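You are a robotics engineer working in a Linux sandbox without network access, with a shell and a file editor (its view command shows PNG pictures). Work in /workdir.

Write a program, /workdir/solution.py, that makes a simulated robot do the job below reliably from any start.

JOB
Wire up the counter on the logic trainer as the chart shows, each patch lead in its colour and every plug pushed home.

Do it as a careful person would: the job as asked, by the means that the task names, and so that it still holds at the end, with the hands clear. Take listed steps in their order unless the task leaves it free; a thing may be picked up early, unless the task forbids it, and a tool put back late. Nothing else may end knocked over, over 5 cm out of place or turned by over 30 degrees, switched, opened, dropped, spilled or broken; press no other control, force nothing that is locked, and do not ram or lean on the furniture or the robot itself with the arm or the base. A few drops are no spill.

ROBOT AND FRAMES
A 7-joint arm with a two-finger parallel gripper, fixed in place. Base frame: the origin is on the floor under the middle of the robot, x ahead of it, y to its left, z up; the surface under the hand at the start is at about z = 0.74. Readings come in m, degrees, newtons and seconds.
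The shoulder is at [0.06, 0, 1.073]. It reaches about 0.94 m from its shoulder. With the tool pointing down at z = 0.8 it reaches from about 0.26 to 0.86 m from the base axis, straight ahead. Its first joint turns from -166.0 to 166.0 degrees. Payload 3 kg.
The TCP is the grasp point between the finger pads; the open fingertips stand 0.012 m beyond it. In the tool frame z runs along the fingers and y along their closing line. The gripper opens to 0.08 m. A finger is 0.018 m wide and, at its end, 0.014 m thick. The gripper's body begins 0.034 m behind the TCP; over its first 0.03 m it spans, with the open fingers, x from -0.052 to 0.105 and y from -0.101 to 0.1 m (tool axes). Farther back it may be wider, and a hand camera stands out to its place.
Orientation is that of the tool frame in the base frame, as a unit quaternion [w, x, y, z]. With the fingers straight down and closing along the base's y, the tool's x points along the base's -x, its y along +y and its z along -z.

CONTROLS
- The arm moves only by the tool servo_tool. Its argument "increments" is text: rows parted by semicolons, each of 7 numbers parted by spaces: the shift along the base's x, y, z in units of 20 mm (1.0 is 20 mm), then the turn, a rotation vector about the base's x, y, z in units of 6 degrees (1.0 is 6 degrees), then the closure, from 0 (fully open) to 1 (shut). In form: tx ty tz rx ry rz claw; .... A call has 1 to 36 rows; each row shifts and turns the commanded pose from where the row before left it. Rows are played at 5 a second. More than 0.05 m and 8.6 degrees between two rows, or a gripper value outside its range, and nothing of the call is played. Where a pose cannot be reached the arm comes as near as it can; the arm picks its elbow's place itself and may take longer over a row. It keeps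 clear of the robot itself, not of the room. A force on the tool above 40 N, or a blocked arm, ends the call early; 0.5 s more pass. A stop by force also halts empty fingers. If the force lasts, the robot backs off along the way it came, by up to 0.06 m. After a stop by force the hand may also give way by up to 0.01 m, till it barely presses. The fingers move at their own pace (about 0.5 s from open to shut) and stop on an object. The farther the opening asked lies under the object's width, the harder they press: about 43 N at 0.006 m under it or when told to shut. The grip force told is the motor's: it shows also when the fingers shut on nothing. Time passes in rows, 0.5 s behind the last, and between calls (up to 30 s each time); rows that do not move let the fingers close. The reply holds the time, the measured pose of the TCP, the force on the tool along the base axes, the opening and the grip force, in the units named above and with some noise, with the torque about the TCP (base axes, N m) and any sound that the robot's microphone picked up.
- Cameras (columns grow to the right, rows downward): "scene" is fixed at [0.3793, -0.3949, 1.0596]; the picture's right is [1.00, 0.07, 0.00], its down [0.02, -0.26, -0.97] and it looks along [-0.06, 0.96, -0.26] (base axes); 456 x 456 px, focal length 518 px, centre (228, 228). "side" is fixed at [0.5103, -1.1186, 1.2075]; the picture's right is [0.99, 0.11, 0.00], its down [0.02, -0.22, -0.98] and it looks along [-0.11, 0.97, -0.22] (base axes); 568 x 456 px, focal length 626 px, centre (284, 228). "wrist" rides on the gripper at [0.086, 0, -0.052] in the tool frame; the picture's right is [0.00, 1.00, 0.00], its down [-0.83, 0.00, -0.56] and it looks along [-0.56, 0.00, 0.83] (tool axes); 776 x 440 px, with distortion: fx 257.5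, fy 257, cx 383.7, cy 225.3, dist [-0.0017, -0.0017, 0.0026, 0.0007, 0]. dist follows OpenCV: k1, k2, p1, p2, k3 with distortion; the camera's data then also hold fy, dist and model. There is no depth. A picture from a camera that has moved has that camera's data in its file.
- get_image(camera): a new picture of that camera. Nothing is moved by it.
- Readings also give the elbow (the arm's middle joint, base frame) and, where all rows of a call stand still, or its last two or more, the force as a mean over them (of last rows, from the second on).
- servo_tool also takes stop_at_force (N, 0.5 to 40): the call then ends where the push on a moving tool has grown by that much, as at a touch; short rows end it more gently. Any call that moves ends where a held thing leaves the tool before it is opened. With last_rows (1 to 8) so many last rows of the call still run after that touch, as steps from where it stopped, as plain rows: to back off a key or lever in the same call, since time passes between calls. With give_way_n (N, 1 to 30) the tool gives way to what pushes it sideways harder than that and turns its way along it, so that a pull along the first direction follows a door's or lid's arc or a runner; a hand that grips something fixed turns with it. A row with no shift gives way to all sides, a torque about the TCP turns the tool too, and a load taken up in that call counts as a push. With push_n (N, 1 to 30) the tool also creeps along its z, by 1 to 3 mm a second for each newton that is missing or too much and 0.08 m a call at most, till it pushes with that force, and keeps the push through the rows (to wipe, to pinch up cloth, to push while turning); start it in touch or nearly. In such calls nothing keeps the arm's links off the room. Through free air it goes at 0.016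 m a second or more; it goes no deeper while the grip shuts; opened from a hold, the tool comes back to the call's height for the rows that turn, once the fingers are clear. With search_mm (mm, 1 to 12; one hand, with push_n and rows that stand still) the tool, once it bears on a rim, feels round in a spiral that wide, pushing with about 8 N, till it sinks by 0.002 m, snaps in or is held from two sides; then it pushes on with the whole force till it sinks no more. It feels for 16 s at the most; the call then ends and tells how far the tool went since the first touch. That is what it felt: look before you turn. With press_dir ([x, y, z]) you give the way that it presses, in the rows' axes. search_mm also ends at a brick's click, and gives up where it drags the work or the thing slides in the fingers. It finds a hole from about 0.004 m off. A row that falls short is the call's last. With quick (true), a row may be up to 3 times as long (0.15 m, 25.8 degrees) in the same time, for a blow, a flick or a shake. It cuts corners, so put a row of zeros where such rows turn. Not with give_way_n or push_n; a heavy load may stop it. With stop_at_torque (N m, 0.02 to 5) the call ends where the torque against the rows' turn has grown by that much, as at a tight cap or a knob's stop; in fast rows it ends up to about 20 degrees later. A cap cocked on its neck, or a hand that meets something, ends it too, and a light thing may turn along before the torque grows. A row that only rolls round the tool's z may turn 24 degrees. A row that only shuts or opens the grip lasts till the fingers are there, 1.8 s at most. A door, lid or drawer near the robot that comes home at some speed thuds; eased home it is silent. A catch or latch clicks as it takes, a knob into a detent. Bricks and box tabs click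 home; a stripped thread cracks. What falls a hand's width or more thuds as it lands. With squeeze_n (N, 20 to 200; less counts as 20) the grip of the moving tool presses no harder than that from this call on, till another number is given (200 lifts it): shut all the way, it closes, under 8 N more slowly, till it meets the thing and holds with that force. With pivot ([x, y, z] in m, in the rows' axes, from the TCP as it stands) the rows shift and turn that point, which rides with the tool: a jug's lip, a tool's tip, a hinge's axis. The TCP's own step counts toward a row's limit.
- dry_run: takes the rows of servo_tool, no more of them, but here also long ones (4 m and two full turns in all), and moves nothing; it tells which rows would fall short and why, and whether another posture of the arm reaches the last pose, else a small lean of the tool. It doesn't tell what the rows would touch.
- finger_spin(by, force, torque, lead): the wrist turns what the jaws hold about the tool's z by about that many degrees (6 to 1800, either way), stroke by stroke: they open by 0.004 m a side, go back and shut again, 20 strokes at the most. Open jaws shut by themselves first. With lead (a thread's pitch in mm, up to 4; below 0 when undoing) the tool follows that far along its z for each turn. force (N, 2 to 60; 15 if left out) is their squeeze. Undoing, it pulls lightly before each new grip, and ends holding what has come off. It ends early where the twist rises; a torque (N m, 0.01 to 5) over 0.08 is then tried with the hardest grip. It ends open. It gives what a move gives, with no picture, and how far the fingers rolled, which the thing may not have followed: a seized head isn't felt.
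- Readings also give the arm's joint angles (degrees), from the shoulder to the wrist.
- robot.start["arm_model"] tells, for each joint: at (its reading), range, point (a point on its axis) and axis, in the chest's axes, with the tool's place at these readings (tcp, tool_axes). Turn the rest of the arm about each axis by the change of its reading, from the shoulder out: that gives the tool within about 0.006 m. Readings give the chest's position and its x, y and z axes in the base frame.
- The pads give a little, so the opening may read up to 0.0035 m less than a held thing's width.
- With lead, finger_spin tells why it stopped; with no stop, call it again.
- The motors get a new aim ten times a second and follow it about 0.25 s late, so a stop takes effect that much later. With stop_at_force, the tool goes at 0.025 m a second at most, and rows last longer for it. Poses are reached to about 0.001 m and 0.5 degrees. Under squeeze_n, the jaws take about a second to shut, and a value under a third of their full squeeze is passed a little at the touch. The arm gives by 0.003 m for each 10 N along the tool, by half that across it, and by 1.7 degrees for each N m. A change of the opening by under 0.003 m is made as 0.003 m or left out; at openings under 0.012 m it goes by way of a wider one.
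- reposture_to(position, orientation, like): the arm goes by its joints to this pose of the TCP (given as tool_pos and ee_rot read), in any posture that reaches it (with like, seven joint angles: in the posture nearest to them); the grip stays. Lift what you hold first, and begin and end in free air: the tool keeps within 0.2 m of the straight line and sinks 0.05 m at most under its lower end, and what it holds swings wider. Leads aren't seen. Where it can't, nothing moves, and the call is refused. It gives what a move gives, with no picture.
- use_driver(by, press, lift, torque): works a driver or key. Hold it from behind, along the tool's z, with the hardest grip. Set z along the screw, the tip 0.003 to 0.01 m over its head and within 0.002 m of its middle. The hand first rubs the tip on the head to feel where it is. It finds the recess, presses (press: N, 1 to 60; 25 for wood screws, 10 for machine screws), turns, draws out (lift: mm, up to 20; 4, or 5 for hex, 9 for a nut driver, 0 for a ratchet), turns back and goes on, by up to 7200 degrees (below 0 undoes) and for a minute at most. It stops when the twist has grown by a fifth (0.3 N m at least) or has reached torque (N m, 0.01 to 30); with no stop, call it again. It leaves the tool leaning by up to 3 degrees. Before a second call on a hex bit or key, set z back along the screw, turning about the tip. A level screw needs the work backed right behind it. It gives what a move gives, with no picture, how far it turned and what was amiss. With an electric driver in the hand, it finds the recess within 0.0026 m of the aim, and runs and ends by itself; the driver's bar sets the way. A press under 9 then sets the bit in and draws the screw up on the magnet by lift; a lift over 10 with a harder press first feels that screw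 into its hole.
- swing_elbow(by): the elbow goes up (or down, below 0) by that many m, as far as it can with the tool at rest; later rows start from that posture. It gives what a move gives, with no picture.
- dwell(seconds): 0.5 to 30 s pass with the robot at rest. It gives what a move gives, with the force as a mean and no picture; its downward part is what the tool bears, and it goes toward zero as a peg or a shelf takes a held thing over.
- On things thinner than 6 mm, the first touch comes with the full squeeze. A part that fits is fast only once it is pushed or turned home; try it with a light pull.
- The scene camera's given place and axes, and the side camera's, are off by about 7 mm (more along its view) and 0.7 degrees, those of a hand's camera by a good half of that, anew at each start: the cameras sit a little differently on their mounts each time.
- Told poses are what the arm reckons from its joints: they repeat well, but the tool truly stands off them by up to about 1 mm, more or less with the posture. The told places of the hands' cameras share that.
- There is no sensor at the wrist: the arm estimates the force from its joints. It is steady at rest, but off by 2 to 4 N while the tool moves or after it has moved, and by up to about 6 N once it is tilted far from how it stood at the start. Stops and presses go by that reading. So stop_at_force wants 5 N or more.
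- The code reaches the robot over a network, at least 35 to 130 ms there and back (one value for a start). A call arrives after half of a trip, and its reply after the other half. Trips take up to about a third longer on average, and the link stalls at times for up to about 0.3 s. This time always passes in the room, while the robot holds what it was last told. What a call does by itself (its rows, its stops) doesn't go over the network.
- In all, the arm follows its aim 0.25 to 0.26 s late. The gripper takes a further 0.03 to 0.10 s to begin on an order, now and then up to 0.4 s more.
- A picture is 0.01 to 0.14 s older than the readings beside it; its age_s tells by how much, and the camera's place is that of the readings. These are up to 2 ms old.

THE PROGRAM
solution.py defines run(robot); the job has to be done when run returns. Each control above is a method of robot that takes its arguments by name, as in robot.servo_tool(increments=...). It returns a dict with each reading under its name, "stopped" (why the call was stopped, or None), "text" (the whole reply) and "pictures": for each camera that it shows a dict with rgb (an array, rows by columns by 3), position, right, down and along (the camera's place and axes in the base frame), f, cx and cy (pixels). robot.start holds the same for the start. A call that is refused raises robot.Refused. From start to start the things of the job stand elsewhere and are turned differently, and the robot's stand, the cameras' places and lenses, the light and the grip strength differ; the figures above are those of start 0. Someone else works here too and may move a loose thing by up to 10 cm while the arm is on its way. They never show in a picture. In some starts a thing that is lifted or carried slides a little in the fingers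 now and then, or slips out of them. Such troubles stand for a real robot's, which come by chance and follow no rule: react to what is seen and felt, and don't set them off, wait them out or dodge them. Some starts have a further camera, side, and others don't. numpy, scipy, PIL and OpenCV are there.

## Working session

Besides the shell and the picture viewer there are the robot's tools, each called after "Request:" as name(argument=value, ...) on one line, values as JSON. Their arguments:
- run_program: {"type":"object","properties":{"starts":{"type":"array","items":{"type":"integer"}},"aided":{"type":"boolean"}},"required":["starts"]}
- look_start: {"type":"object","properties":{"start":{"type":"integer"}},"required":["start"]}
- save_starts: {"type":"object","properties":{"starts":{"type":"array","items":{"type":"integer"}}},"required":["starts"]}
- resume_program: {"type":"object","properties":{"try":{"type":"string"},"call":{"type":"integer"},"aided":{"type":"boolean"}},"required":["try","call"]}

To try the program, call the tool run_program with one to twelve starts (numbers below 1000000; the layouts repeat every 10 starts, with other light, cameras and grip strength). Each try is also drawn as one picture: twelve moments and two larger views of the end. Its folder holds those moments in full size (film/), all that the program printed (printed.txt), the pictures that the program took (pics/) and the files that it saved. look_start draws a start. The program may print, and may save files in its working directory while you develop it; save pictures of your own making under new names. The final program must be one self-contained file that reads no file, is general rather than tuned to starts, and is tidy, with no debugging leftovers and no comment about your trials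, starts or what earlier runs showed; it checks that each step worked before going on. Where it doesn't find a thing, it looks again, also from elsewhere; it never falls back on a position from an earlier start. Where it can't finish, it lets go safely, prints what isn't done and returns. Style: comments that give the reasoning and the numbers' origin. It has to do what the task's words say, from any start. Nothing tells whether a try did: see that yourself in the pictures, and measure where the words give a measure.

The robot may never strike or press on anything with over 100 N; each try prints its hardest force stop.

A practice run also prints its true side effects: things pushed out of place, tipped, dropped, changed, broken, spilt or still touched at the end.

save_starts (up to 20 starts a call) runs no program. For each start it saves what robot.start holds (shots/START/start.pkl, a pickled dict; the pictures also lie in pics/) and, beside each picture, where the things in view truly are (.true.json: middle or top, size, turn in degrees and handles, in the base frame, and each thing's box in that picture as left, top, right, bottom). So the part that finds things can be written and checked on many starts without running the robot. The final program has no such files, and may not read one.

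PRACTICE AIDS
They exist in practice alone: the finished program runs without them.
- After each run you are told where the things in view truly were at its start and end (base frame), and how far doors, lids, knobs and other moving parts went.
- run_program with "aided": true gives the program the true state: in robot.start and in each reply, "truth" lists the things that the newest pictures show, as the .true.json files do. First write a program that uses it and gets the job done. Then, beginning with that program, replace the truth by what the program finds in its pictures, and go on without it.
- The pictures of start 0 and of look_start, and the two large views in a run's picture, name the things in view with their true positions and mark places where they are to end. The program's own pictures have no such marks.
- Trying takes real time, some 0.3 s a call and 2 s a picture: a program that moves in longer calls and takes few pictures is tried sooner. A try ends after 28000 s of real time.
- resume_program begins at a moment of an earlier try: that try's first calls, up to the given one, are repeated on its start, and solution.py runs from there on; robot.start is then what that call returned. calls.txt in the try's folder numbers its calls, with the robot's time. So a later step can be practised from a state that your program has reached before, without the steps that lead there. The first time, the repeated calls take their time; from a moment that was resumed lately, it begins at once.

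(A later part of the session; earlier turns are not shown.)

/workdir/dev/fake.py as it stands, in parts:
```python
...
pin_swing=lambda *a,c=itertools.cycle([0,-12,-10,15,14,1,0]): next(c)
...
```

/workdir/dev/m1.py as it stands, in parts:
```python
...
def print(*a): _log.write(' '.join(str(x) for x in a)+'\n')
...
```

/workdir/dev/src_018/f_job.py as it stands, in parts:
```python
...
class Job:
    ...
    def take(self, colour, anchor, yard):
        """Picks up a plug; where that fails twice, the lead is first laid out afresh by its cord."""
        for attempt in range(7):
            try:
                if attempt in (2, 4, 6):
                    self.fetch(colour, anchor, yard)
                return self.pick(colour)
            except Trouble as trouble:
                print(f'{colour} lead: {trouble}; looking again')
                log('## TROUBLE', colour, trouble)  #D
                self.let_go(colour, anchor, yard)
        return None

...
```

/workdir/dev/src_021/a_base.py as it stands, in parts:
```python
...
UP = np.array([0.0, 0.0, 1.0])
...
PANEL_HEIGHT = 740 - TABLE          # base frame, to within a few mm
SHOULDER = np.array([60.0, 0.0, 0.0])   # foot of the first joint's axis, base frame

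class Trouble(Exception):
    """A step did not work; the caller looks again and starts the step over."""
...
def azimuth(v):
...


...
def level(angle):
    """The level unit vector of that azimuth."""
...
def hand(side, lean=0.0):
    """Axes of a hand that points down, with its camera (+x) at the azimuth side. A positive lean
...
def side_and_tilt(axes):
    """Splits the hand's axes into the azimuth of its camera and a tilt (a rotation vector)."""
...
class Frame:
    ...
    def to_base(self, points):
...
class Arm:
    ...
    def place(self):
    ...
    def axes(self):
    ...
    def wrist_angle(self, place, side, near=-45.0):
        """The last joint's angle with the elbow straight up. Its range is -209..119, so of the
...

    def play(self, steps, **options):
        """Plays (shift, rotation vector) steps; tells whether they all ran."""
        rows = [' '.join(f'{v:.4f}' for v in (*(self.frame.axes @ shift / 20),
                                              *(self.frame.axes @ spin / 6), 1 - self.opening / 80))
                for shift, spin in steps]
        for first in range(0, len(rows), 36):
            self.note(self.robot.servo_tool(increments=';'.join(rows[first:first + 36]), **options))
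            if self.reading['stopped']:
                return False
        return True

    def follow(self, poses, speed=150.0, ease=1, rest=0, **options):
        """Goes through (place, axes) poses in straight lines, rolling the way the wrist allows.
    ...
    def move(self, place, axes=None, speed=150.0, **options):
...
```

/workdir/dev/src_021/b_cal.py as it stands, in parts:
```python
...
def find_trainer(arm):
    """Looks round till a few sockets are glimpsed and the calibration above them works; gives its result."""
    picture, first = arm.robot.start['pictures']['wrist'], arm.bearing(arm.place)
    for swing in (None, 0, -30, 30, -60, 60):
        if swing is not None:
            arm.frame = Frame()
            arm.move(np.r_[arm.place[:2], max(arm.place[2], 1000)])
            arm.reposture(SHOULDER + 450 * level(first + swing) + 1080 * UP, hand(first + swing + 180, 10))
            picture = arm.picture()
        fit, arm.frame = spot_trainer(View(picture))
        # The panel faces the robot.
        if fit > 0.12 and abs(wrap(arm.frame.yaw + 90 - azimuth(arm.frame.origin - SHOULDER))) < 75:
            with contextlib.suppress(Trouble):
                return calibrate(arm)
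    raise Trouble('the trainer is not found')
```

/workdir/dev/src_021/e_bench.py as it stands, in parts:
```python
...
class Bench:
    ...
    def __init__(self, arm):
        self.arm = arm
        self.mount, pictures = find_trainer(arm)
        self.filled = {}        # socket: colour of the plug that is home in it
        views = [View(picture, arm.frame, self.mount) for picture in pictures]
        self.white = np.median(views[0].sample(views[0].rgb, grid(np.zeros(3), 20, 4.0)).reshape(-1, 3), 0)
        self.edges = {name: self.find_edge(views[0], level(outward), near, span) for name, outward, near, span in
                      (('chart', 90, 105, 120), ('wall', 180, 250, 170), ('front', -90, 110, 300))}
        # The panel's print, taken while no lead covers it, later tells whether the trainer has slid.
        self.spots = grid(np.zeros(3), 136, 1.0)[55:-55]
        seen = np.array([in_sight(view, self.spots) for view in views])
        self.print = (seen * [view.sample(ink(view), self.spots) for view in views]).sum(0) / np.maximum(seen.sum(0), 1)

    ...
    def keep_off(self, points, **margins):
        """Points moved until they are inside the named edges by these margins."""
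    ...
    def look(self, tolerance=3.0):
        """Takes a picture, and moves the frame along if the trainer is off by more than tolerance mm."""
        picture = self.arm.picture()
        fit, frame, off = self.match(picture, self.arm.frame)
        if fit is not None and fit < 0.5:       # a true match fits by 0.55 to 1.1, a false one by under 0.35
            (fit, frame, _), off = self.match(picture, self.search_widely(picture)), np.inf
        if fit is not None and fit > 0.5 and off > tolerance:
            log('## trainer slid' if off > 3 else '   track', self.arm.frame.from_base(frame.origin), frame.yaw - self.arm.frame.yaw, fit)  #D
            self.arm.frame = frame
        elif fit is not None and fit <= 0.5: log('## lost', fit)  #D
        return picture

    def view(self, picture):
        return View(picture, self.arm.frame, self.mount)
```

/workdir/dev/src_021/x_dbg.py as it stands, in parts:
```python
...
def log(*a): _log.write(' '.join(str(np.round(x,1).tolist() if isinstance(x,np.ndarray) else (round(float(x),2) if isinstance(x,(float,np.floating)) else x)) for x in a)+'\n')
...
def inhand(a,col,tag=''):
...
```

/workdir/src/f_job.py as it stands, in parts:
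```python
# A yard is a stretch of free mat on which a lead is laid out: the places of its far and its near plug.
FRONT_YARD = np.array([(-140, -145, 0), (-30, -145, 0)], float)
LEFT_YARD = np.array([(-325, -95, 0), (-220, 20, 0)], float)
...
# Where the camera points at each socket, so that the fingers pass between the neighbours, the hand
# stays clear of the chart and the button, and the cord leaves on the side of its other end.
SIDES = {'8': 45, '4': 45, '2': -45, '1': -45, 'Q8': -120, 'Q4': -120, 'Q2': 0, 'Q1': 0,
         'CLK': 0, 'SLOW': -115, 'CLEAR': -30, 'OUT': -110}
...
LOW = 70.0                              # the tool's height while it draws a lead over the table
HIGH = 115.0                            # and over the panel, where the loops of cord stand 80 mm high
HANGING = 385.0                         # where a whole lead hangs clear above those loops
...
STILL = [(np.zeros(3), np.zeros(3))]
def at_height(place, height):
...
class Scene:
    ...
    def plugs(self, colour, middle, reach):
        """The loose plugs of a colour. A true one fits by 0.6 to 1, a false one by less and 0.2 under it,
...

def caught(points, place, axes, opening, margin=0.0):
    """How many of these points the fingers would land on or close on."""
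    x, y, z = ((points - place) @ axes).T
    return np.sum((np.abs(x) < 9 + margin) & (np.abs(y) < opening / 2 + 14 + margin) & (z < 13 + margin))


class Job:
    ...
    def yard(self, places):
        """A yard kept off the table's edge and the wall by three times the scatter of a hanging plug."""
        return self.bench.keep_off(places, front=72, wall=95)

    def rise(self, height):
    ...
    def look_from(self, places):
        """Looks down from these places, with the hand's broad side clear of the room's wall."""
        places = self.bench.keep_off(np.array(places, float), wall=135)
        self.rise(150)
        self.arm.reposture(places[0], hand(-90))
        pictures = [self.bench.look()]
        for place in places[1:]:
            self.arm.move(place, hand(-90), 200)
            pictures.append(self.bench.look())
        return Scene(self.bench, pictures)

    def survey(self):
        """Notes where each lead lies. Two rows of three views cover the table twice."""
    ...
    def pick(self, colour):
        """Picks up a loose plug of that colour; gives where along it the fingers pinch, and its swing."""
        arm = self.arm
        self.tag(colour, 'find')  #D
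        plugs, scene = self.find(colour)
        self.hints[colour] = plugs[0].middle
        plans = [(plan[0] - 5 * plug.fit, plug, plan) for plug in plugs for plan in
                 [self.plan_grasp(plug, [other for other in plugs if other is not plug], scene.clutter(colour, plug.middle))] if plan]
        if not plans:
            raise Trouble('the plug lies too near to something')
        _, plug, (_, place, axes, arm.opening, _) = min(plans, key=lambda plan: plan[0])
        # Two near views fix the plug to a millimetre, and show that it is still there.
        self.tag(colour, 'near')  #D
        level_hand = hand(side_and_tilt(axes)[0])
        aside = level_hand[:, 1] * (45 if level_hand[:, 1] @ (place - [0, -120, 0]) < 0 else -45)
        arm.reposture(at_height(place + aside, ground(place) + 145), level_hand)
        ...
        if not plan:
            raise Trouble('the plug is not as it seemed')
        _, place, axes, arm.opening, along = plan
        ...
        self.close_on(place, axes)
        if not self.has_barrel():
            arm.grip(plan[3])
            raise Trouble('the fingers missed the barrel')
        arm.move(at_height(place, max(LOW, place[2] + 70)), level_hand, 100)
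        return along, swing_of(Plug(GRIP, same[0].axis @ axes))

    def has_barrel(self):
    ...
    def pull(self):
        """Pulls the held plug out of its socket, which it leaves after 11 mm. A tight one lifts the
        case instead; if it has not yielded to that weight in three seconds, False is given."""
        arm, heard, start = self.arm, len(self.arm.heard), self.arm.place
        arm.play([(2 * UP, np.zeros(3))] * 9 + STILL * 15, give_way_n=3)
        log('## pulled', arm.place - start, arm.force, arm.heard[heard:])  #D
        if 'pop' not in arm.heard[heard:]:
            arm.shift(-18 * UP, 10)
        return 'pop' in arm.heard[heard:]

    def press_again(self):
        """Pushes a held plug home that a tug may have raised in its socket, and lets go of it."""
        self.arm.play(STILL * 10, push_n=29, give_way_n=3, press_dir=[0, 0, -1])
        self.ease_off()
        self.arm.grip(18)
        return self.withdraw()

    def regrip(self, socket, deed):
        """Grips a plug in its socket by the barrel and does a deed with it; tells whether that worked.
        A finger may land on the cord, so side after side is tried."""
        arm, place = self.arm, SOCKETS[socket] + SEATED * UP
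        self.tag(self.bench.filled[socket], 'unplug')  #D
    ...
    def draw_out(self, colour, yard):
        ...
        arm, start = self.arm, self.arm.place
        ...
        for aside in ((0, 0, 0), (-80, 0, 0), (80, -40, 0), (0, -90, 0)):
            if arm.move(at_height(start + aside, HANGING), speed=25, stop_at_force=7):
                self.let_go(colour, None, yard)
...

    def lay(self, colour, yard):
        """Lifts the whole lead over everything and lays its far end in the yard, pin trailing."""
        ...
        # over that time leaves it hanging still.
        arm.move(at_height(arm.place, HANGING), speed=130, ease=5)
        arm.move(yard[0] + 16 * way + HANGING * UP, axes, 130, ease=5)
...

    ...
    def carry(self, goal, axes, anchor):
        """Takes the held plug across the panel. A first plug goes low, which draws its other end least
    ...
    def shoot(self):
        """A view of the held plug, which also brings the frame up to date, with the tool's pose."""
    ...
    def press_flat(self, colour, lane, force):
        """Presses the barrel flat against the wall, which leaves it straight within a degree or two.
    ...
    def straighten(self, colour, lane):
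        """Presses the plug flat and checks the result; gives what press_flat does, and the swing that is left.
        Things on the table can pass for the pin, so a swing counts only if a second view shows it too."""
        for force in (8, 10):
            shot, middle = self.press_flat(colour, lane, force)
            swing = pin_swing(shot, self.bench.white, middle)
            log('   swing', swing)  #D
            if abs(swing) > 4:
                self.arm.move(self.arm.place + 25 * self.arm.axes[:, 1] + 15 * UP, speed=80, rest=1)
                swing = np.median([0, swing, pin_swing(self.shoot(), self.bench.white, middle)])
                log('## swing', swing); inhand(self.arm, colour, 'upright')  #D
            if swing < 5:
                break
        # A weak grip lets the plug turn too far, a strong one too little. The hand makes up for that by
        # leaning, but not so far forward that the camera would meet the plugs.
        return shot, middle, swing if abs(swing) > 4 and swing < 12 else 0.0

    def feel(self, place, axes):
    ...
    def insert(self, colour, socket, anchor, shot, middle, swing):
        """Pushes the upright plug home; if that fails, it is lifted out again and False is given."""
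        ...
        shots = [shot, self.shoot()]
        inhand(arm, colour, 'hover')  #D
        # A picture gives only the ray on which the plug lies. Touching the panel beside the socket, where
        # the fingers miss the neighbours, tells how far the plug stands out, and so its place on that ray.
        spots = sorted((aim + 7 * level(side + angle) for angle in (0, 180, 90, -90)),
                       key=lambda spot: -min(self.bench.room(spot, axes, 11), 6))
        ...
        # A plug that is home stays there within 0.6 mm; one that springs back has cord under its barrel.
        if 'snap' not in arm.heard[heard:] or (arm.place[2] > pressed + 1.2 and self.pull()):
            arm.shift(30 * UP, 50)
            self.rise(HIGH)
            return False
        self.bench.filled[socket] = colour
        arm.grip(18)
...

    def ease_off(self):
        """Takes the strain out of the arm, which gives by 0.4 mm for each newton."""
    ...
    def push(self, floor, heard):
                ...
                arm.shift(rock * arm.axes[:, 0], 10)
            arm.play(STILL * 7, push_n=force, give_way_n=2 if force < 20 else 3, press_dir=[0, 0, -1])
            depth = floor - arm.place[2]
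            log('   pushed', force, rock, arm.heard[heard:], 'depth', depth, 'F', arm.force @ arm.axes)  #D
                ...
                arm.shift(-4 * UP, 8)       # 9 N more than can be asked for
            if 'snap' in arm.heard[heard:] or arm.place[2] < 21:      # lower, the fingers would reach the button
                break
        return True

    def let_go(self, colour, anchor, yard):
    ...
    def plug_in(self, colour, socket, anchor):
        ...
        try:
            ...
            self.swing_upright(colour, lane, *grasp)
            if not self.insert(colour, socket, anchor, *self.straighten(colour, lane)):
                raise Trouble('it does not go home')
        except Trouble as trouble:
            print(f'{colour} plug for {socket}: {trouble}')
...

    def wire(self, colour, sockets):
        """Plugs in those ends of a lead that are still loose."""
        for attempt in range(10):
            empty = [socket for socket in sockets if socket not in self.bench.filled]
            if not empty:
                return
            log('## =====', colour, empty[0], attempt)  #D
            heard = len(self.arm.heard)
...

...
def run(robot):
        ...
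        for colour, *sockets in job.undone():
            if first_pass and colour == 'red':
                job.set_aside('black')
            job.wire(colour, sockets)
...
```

View /workdir/view/out.png

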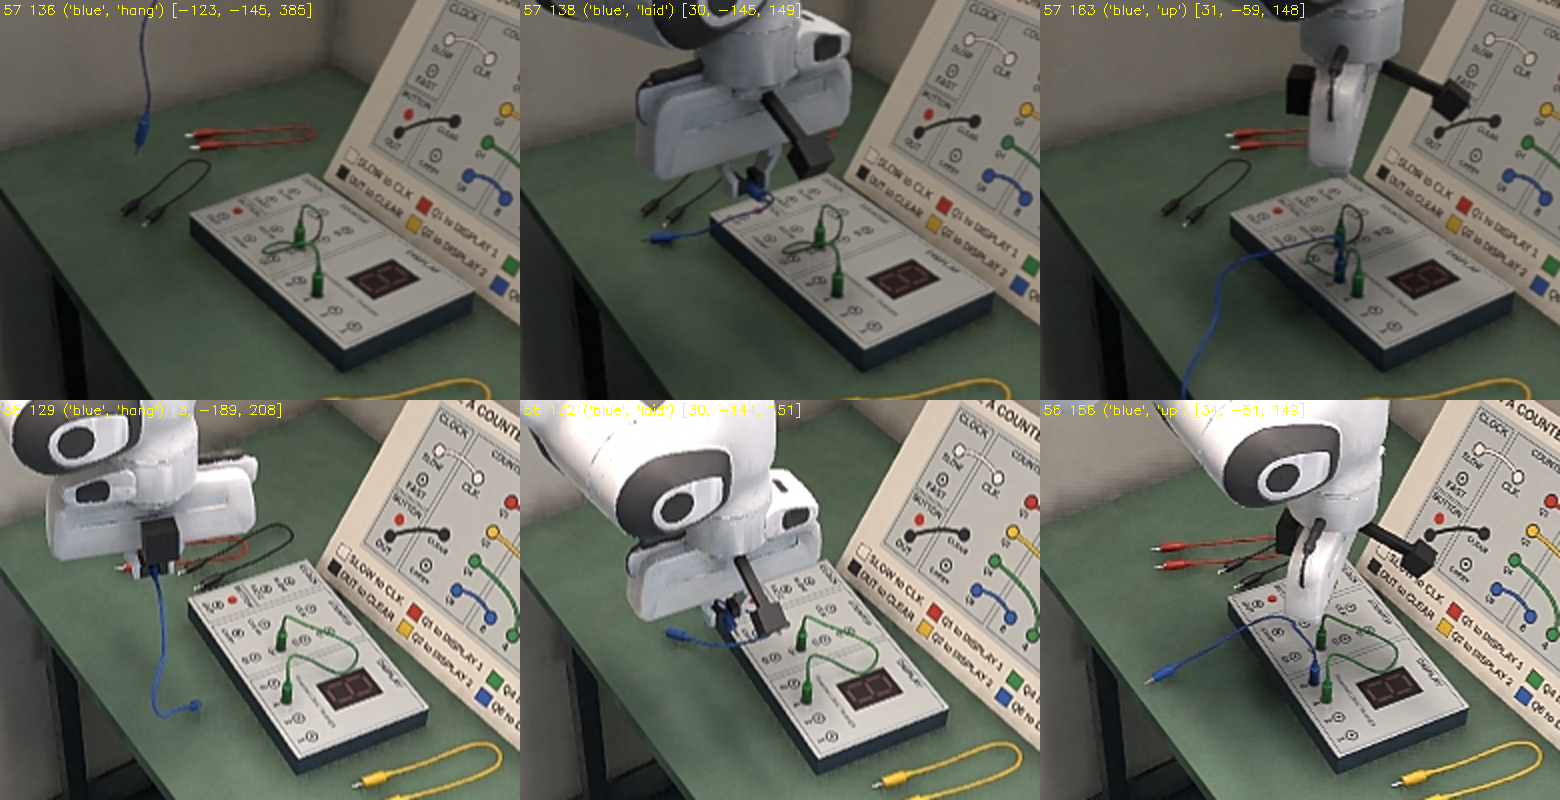

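```bash
cd /workdir; python3 - <<'E'
import re
def sub(path,pairs):
    s=open(path).read()
    for a,b in pairs:
        assert s.count(a)==1,(s.count(a),a)
        s=s.replace(a,b)
    open(path,'w').write(s)

sub('src/a_base.py',[
("""    def play(self, steps, **options):
""","""    def easy_side(self):
        \"\"\"The camera's azimuth that is nearest to its present one and leaves the last joint 24 degrees
        to either stop. Nearer to a stop, the elbow drifts until the first joint is at its own.\"\"\"
        side = side_and_tilt(self.axes)[0]
        wrist = self.wrist_angle(self.place, side, self.reading['joint angles'][6])
        return side + wrist - np.clip(wrist, -185, 95)

    def in_reach(self, place):
        \"\"\"A place drawn in until a hand that points down gets there. By the arm's model the wrist then
        stands 210 mm above it and 88 mm nearer, and at most 720 mm from the shoulder; 20 are spared.\"\"\"
        out = self.frame.to_base(place) - SHOULDER
        reach = 88 + np.sqrt(700 ** 2 - (out[2] + 210) ** 2)
        return place - max(np.hypot(*out[:2]) - reach, 0) * level(azimuth(out) - self.frame.yaw)

    def play(self, steps, **options):
"""),
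("SHOULDER = np.array([60.0, 0.0, 0.0])   # foot of the first joint's axis, base frame","SHOULDER = np.array([60.0, 0.0, 1073.0])    # base frame"),
])
sub('src/b_cal.py',[("SHOULDER + 450 * level(first + swing) + 1080 * UP","SHOULDER + 450 * level(first + swing)")])
sub('src/e_bench.py',[
("""        self.filled = {}        # socket: colour of the plug that is home in it
""","""        self.filled = {}        # socket: colour of the plug that is home in it
        self.misses = 0         # pictures in a row that should have shown the panel and did not
"""),
("""        elif fit is not None and fit <= 0.5: log('## lost', fit)  #D
        return picture
""","""        elif fit is not None and fit <= 0.5: log('## lost', fit)  #D
        if fit is not None:
            self.misses = 0 if fit > 0.5 else self.misses + 1
        return picture

    @property
    def lost(self):
        return self.misses > 2      # cords and the hand's shadow may spoil a picture or two
"""),
])
sub('src/f_job.py',[
("[(-140, -145, 0), (-30, -145, 0)]","[(-145, -135, 0), (-30, -135, 0)]"),
("""# stays clear of the chart and the button, and the cord leaves on the side of its other end.
SIDES = {'8': 45, '4': 45,""","""# stays clear of the chart and the button, and the cord leaves towards its yard, not the table's edge.
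SIDES = {'8': 30, '4': 30,"""),
("""        return self.bench.keep_off(places, front=72, wall=95)
""","""        far = at_height(self.arm.in_reach(at_height(places[0], HANGING)), 0)
        return self.bench.keep_off(np.array([far, places[1]]), front=72, wall=95)
"""),
("""        places = self.bench.keep_off(np.array(places, float), wall=135)
""","""        places = [self.arm.in_reach(place) for place in self.bench.keep_off(np.array(places, float), wall=135)]
"""),
("""def caught(points,""","""def on_the_right(plug, plugs):
    \"\"\"Whether a plug lies beside its lead's other one, and on the right as seen along their pins.\"\"\"
    return any(np.linalg.norm(other.middle - plug.middle) < 60 and other.axis @ plug.axis > 0.5
               and np.cross(plug.axis, other.middle - plug.middle)[2] > 0 for other in plugs)


def caught(points,"""),
("""        plans = [(plan[0] - 5 * plug.fit, plug, plan) for plug in plugs for plan in
""","""        # A cord keeps the bend in which it lay. Begun with its left plug, it arches behind the sockets;
        # begun with the right one, it falls across them.
        plans = [(plan[0] - 5 * plug.fit + 10 * on_the_right(plug, plugs), plug, plan) for plug in plugs for plan in
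"""),
("""        arm.move(at_height(place, max(LOW, place[2] + 70)), level_hand, 100)
""","""        arm.follow([(place + 25 * UP, axes), (at_height(place, max(LOW, place[2] + 70)), hand(arm.easy_side()))], 100)
"""),
("""        log('## pulled', arm.place - start, arm.force, arm.heard[heard:])  #D
        if 'pop' not in arm.heard[heard:]:
            arm.shift(-18 * UP, 10)
        return 'pop' in arm.heard[heard:]

    def press_again(self):
        \"\"\"Pushes a held plug home that a tug may have raised in its socket, and lets go of it.\"\"\"
        self.arm.play(STILL * 10, push_n=29, give_way_n=3, press_dir=[0, 0, -1])
        self.ease_off()
""","""        log('## pulled', arm.place - start, arm.force, arm.heard[heard:])  #D
        free = 'pop' in arm.heard[heard:] or (arm.force[2] > -7 and self.has_barrel())
        if not free:
            arm.shift(-18 * UP, 10)
        return free

    def press(self, force):
        \"\"\"Pushes straight down for 1.4 s, giving way to what guides the plug sideways.\"\"\"
        self.arm.play(STILL * 7, push_n=force, give_way_n=2 if force < 20 else 3, press_dir=[0, 0, -1])

    def press_again(self):
        \"\"\"Pushes a held plug home that a tug may have raised in its socket, and lets go of it.\"\"\"
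        self.press(29)
        self.press(29)
        self.ease_off()
"""),
("""        arm, heard, start = self.arm, len(self.arm.heard), self.arm.place
""","""        arm, heard = self.arm, len(self.arm.heard)
        start = arm.place  #D
"""),
("arm.move(at_height(start + aside, HANGING), speed=25","arm.move(arm.in_reach(at_height(start + aside, HANGING)), speed=25"),
("arm.move(at_height(arm.place, HANGING), speed=130, ease=5)","arm.move(arm.in_reach(at_height(arm.place, HANGING)), speed=130, ease=5)"),
("""        Things on the table can pass for the pin, so a swing counts only if a second view shows it too.\"\"\"
        for force in (8, 10):
            shot, middle = self.press_flat(colour, lane, force)
            swing = pin_swing(shot, self.bench.white, middle)
            log('   swing', swing)  #D
            if abs(swing) > 4:
                self.arm.move(self.arm.place + 25 * self.arm.axes[:, 1] + 15 * UP, speed=80, rest=1)
                swing = np.median([0, swing, pin_swing(self.shoot(), self.bench.white, middle)])
                log('## swing', swing); inhand(self.arm, colour, 'upright')  #D
            if swing < 5:
                break
        # A weak grip lets the plug turn too far, a strong one too little. The hand makes up for that by
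        # leaning, but not so far forward that the camera would meet the plugs.
        return shot, middle, swing if abs(swing) > 4 and swing < 12 else 0.0
""","""        Things on the table can pass for the pin, so a swing is the middle one of three views.\"\"\"
        arm = self.arm
        for force in (8, 10):
            shot, middle = self.press_flat(colour, lane, force)
            swings = [pin_swing(shot, self.bench.white, middle)]
            # Only a plug that is held short gives the wall's edge the lever to turn it too far.
            least = -25 if middle[2] < 21 else 0
            log('   swing', swings[0])  #D
            for shift in ((0, 25, -15), (-20, -45, 0)) if abs(max(swings[0], least)) > 4 else ():
                arm.move(arm.place + arm.axes @ shift, speed=80, rest=1)
                swings.append(pin_swing(self.shoot(), self.bench.white, middle))
            swing = max(np.median(swings), least)
            if len(swings) > 1: log('## swing', swing, np.array(swings)); inhand(self.arm, colour, 'upright')  #D
            if swing < 5:
                break
        # A weak grip lets the plug turn too far, a strong one too little. The hand makes up for that by
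        # leaning, but not so far forward that the camera would meet the plugs.
        return shot, middle, swing if abs(swing) > 4 and swing < 12 else 0.0
"""),
("""        inhand(arm, colour, 'hover')  #D
""","""        inhand(arm, colour, 'hover')  #D
        if self.bench.lost:
            raise Trouble('the trainer is not where it was')
"""),
("""        if 'snap' not in arm.heard[heard:] or (arm.place[2] > pressed + 1.2 and self.pull()):
            arm.shift(30 * UP, 50)
            self.rise(HIGH)
            return False
""","""        if 'snap' not in arm.heard[heard:] or arm.place[2] > pressed + 1.2:
            if self.pull():
                self.rise(HIGH)
                return False
            print(f'The {colour} plug in {socket} may not be home, and it sticks too fast to be pulled out.')
            log('## TROUBLE stuck')  #D
            self.press(29)
            self.ease_off()
"""),
("""            arm.play(STILL * 7, push_n=force, give_way_n=2 if force < 20 else 3, press_dir=[0, 0, -1])
            depth""","""            self.press(force)
            depth"""),
("""            if 'snap' in arm.heard[heard:] or arm.place[2] < 21:      # lower, the fingers would reach the button
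                break
        return True
""","""            if arm.place[2] < 21:       # lower, the fingers would reach the button
                break
            if 'snap' in arm.heard[heard:]:
                self.press(max(force, 24))      # the snap comes 1.5 mm before the barrel meets the panel
                log('   pushed on', 'depth', floor - arm.place[2], 'F', arm.force @ arm.axes)  #D
                break
        return True
"""),
("""            if not self.insert(colour, socket, anchor, *self.straighten(colour, lane)):
                raise Trouble('it does not go home')
""","""            shot, middle, swing = self.straighten(colour, lane)
            if not self.insert(colour, socket, anchor, shot, middle, swing):
                # The pushes may have turned the plug in the fingers, or its swing was misread.
                log('## TROUBLE', colour, socket, 'again')  #D
                self.carry(lane[0] - 30 * level(lane[1]) + LOW * UP, hand(lane[1]), anchor)
                shot, middle, again = self.straighten(colour, lane)
                if not self.insert(colour, socket, anchor, shot, middle, 0.0 if swing else again):
                    raise Trouble('it does not go home')
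"""),
("""        for attempt in range(10):
            empty = [socket for socket in sockets if socket not in self.bench.filled]
            if not empty:
                return
""","""        for attempt in range(7):
            empty = [socket for socket in sockets if socket not in self.bench.filled]
            if empty and self.bench.lost:
                self.survey()
            if not empty or self.bench.lost:
                return
"""),
("""            if first_pass and colour == 'red':
""","""            if first_pass and colour == 'red' and not job.bench.lost:
"""),
])
E
grep -n SHOULDER src/*.py; ./build.sh; python3 dev/fake.py 2>&1 | tail -20
```

```text
src/a_base.py:24:SHOULDER = np.array([60.0, 0.0, 1073.0])    # base frame
src/a_base.py:124:        return azimuth(self.frame.to_base(place) - SHOULDER)
src/a_base.py:141:        out = self.frame.to_base(place) - SHOULDER
src/b_cal.py:29:            arm.reposture(SHOULDER + 450 * level(first + swing), hand(first + swing + 180, 10))
src/b_cal.py:33:        if fit > 0.12 and abs(wrap(arm.frame.yaw + 90 - azimuth(arm.frame.origin - SHOULDER))) < 75:
1436 ../solution.py
```

```bash
cd /workdir; tail -5 /tmp/fk/log.txt | cut -c1-200; grep -c TROUBLE /tmp/fk/log.txt; cat dev/fake.py | head -60; rm -rf dev/src_024; cp -r src dev/src_024
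```

```text
  572 serv 992.3 [110.0, -70.0, 150.0] -90 0 F [0.0, 0.0, 0.0] w 18.0 q [0, 0, 0, 0, 0, 0, 12] 16s  
  574 repo 996.3 [-110.0, -70.0, 150.0] -90 0 F [0.0, 0.0, 0.0] w 18.0 q [0, 0, 0, 0, 0, 0, 32] 17s  
  576 serv 997.4 [-0.0, -30.0, 150.0] -90 0 F [0.0, 0.0, 0.0] w 18.0 q [0, 0, 0, 0, 0, 0, 21] 17s  
  578 serv 998.5 [110.0, -70.0, 150.0] -90 0 F [0.0, 0.0, 0.0] w 18.0 q [0, 0, 0, 0, 0, 0, 12] 17s  
## END 12
0
# dry test of the motion code with a stub robot: checks row limits and argument ranges
import sys,os; os.makedirs('/tmp/fk',exist_ok=True); os.chdir('/tmp/fk')
import numpy as np, json, glob, cv2
src=open('/workdir/solution.py').read(); exec(compile(src,'solution.py','exec'))
pic=json.load(open('/workdir/start0/pics/000_wrist.json')); pic['rgb']=cv2.imread('/workdir/start0/pics/000_wrist.png')[:,:,::-1].copy()
class R:
    class Refused(Exception): pass
    def __init__(s):
        s.p=np.array([0.3612,0.3239,1.0817]); s.R=Rotation.from_quat([0,1,0,0]); s.t=0; s.w=.08; s.q7=47
        s.start=s.out(); s.start['pictures']={'wrist':pic}; s.off=(np.array(pic['position'])-s.p)@s.R.as_matrix(); s.M=np.array([pic['right'],pic['down'],pic['along']])@s.R.as_matrix()
    def out(s,**k):
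        x,y,z,w=s.R.as_quat(); return dict(tool_pos=s.p.tolist(),ee_rot=[w,x,y,z],ft_force=[0,0,0],width=s.w,stopped=None,time_s=round(s.t,1),**{'joint angles':[0]*6+[s.q7]})|k
    def servo_tool(s,increments,**k):
        rows=np.array([[float(v) for v in r.split()] for r in increments.split(';')]); assert 1<=len(rows)<=36
        assert k.get('push_n',1)<=30
        for r in rows:
            assert np.linalg.norm(r[:3])<2.5 and np.linalg.norm(r[3:6])*6<8.6,r
            b=azimuth(s.p-[.06,0,0]); s.p=s.p+r[:3]*.02; s.R=Rotation.from_rotvec(r[3:6]*6,degrees=True)*s.R; s.w=max(.0108,.08*(1-r[6])); s.t+=.2
            s.q7+=wrap(azimuth(s.p-[.06,0,0])-b)-r[5]*6
        s.t+=.5
        if k.get('stop_at_force') in (8,10) and abs(rows[:,2].sum())<.01: s.p-=rows[:,:3].sum(0)*.02*.45; return s.out(stopped='force')
        if k.get('stop_at_force')==7:
            s.k=getattr(s,'k',0)+1; s.p[2]+=.008 if s.k%2 else .004; return s.out(stopped='force')
        if 'push_n' in k: s.p[2]-=.008
        return s.out(heard='snap') if 'push_n' in k else s.out()
    def reposture_to(s,position,orientation,like):
        s.p=np.array(position); w,x,y,z=orientation; s.R=Rotation.from_quat([x,y,z,w]); s.q7=like[6]; s.t+=4; return s.out()
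    def get_image(s,camera):
        A=s.M@s.R.as_matrix().T
        return {'pictures':{camera:pic|dict(position=(s.p+s.R.as_matrix()@s.off).tolist(),right=A[0],down=A[1],along=A[2])}}
def find_trainer(arm):
    arm.frame=Frame([350,550,774],-48); return np.zeros(6),[pic]
Bench.look=lambda s,tolerance=3: s.arm.picture()
def find_plugs(views,likes,middle,reach): return [Plug(np.array([-100,-165,-28.]),level(-150),.9)]
pin_swing=lambda *a,c=itertools.cycle([0,-12,-10,15,14,1,0]): next(c)
fit_nose=lambda shots,guess,slide: guess
locate_ring=lambda *a: None
Bench.find_edge=lambda s,v,o,n,sp:(s.arm.frame.to_base(o*(n+150 if o[1]>=0 else 230)),s.arm.frame.axes@o)
Scene.clutter=lambda s,c,m: np.zeros((0,3))
run(R())
```

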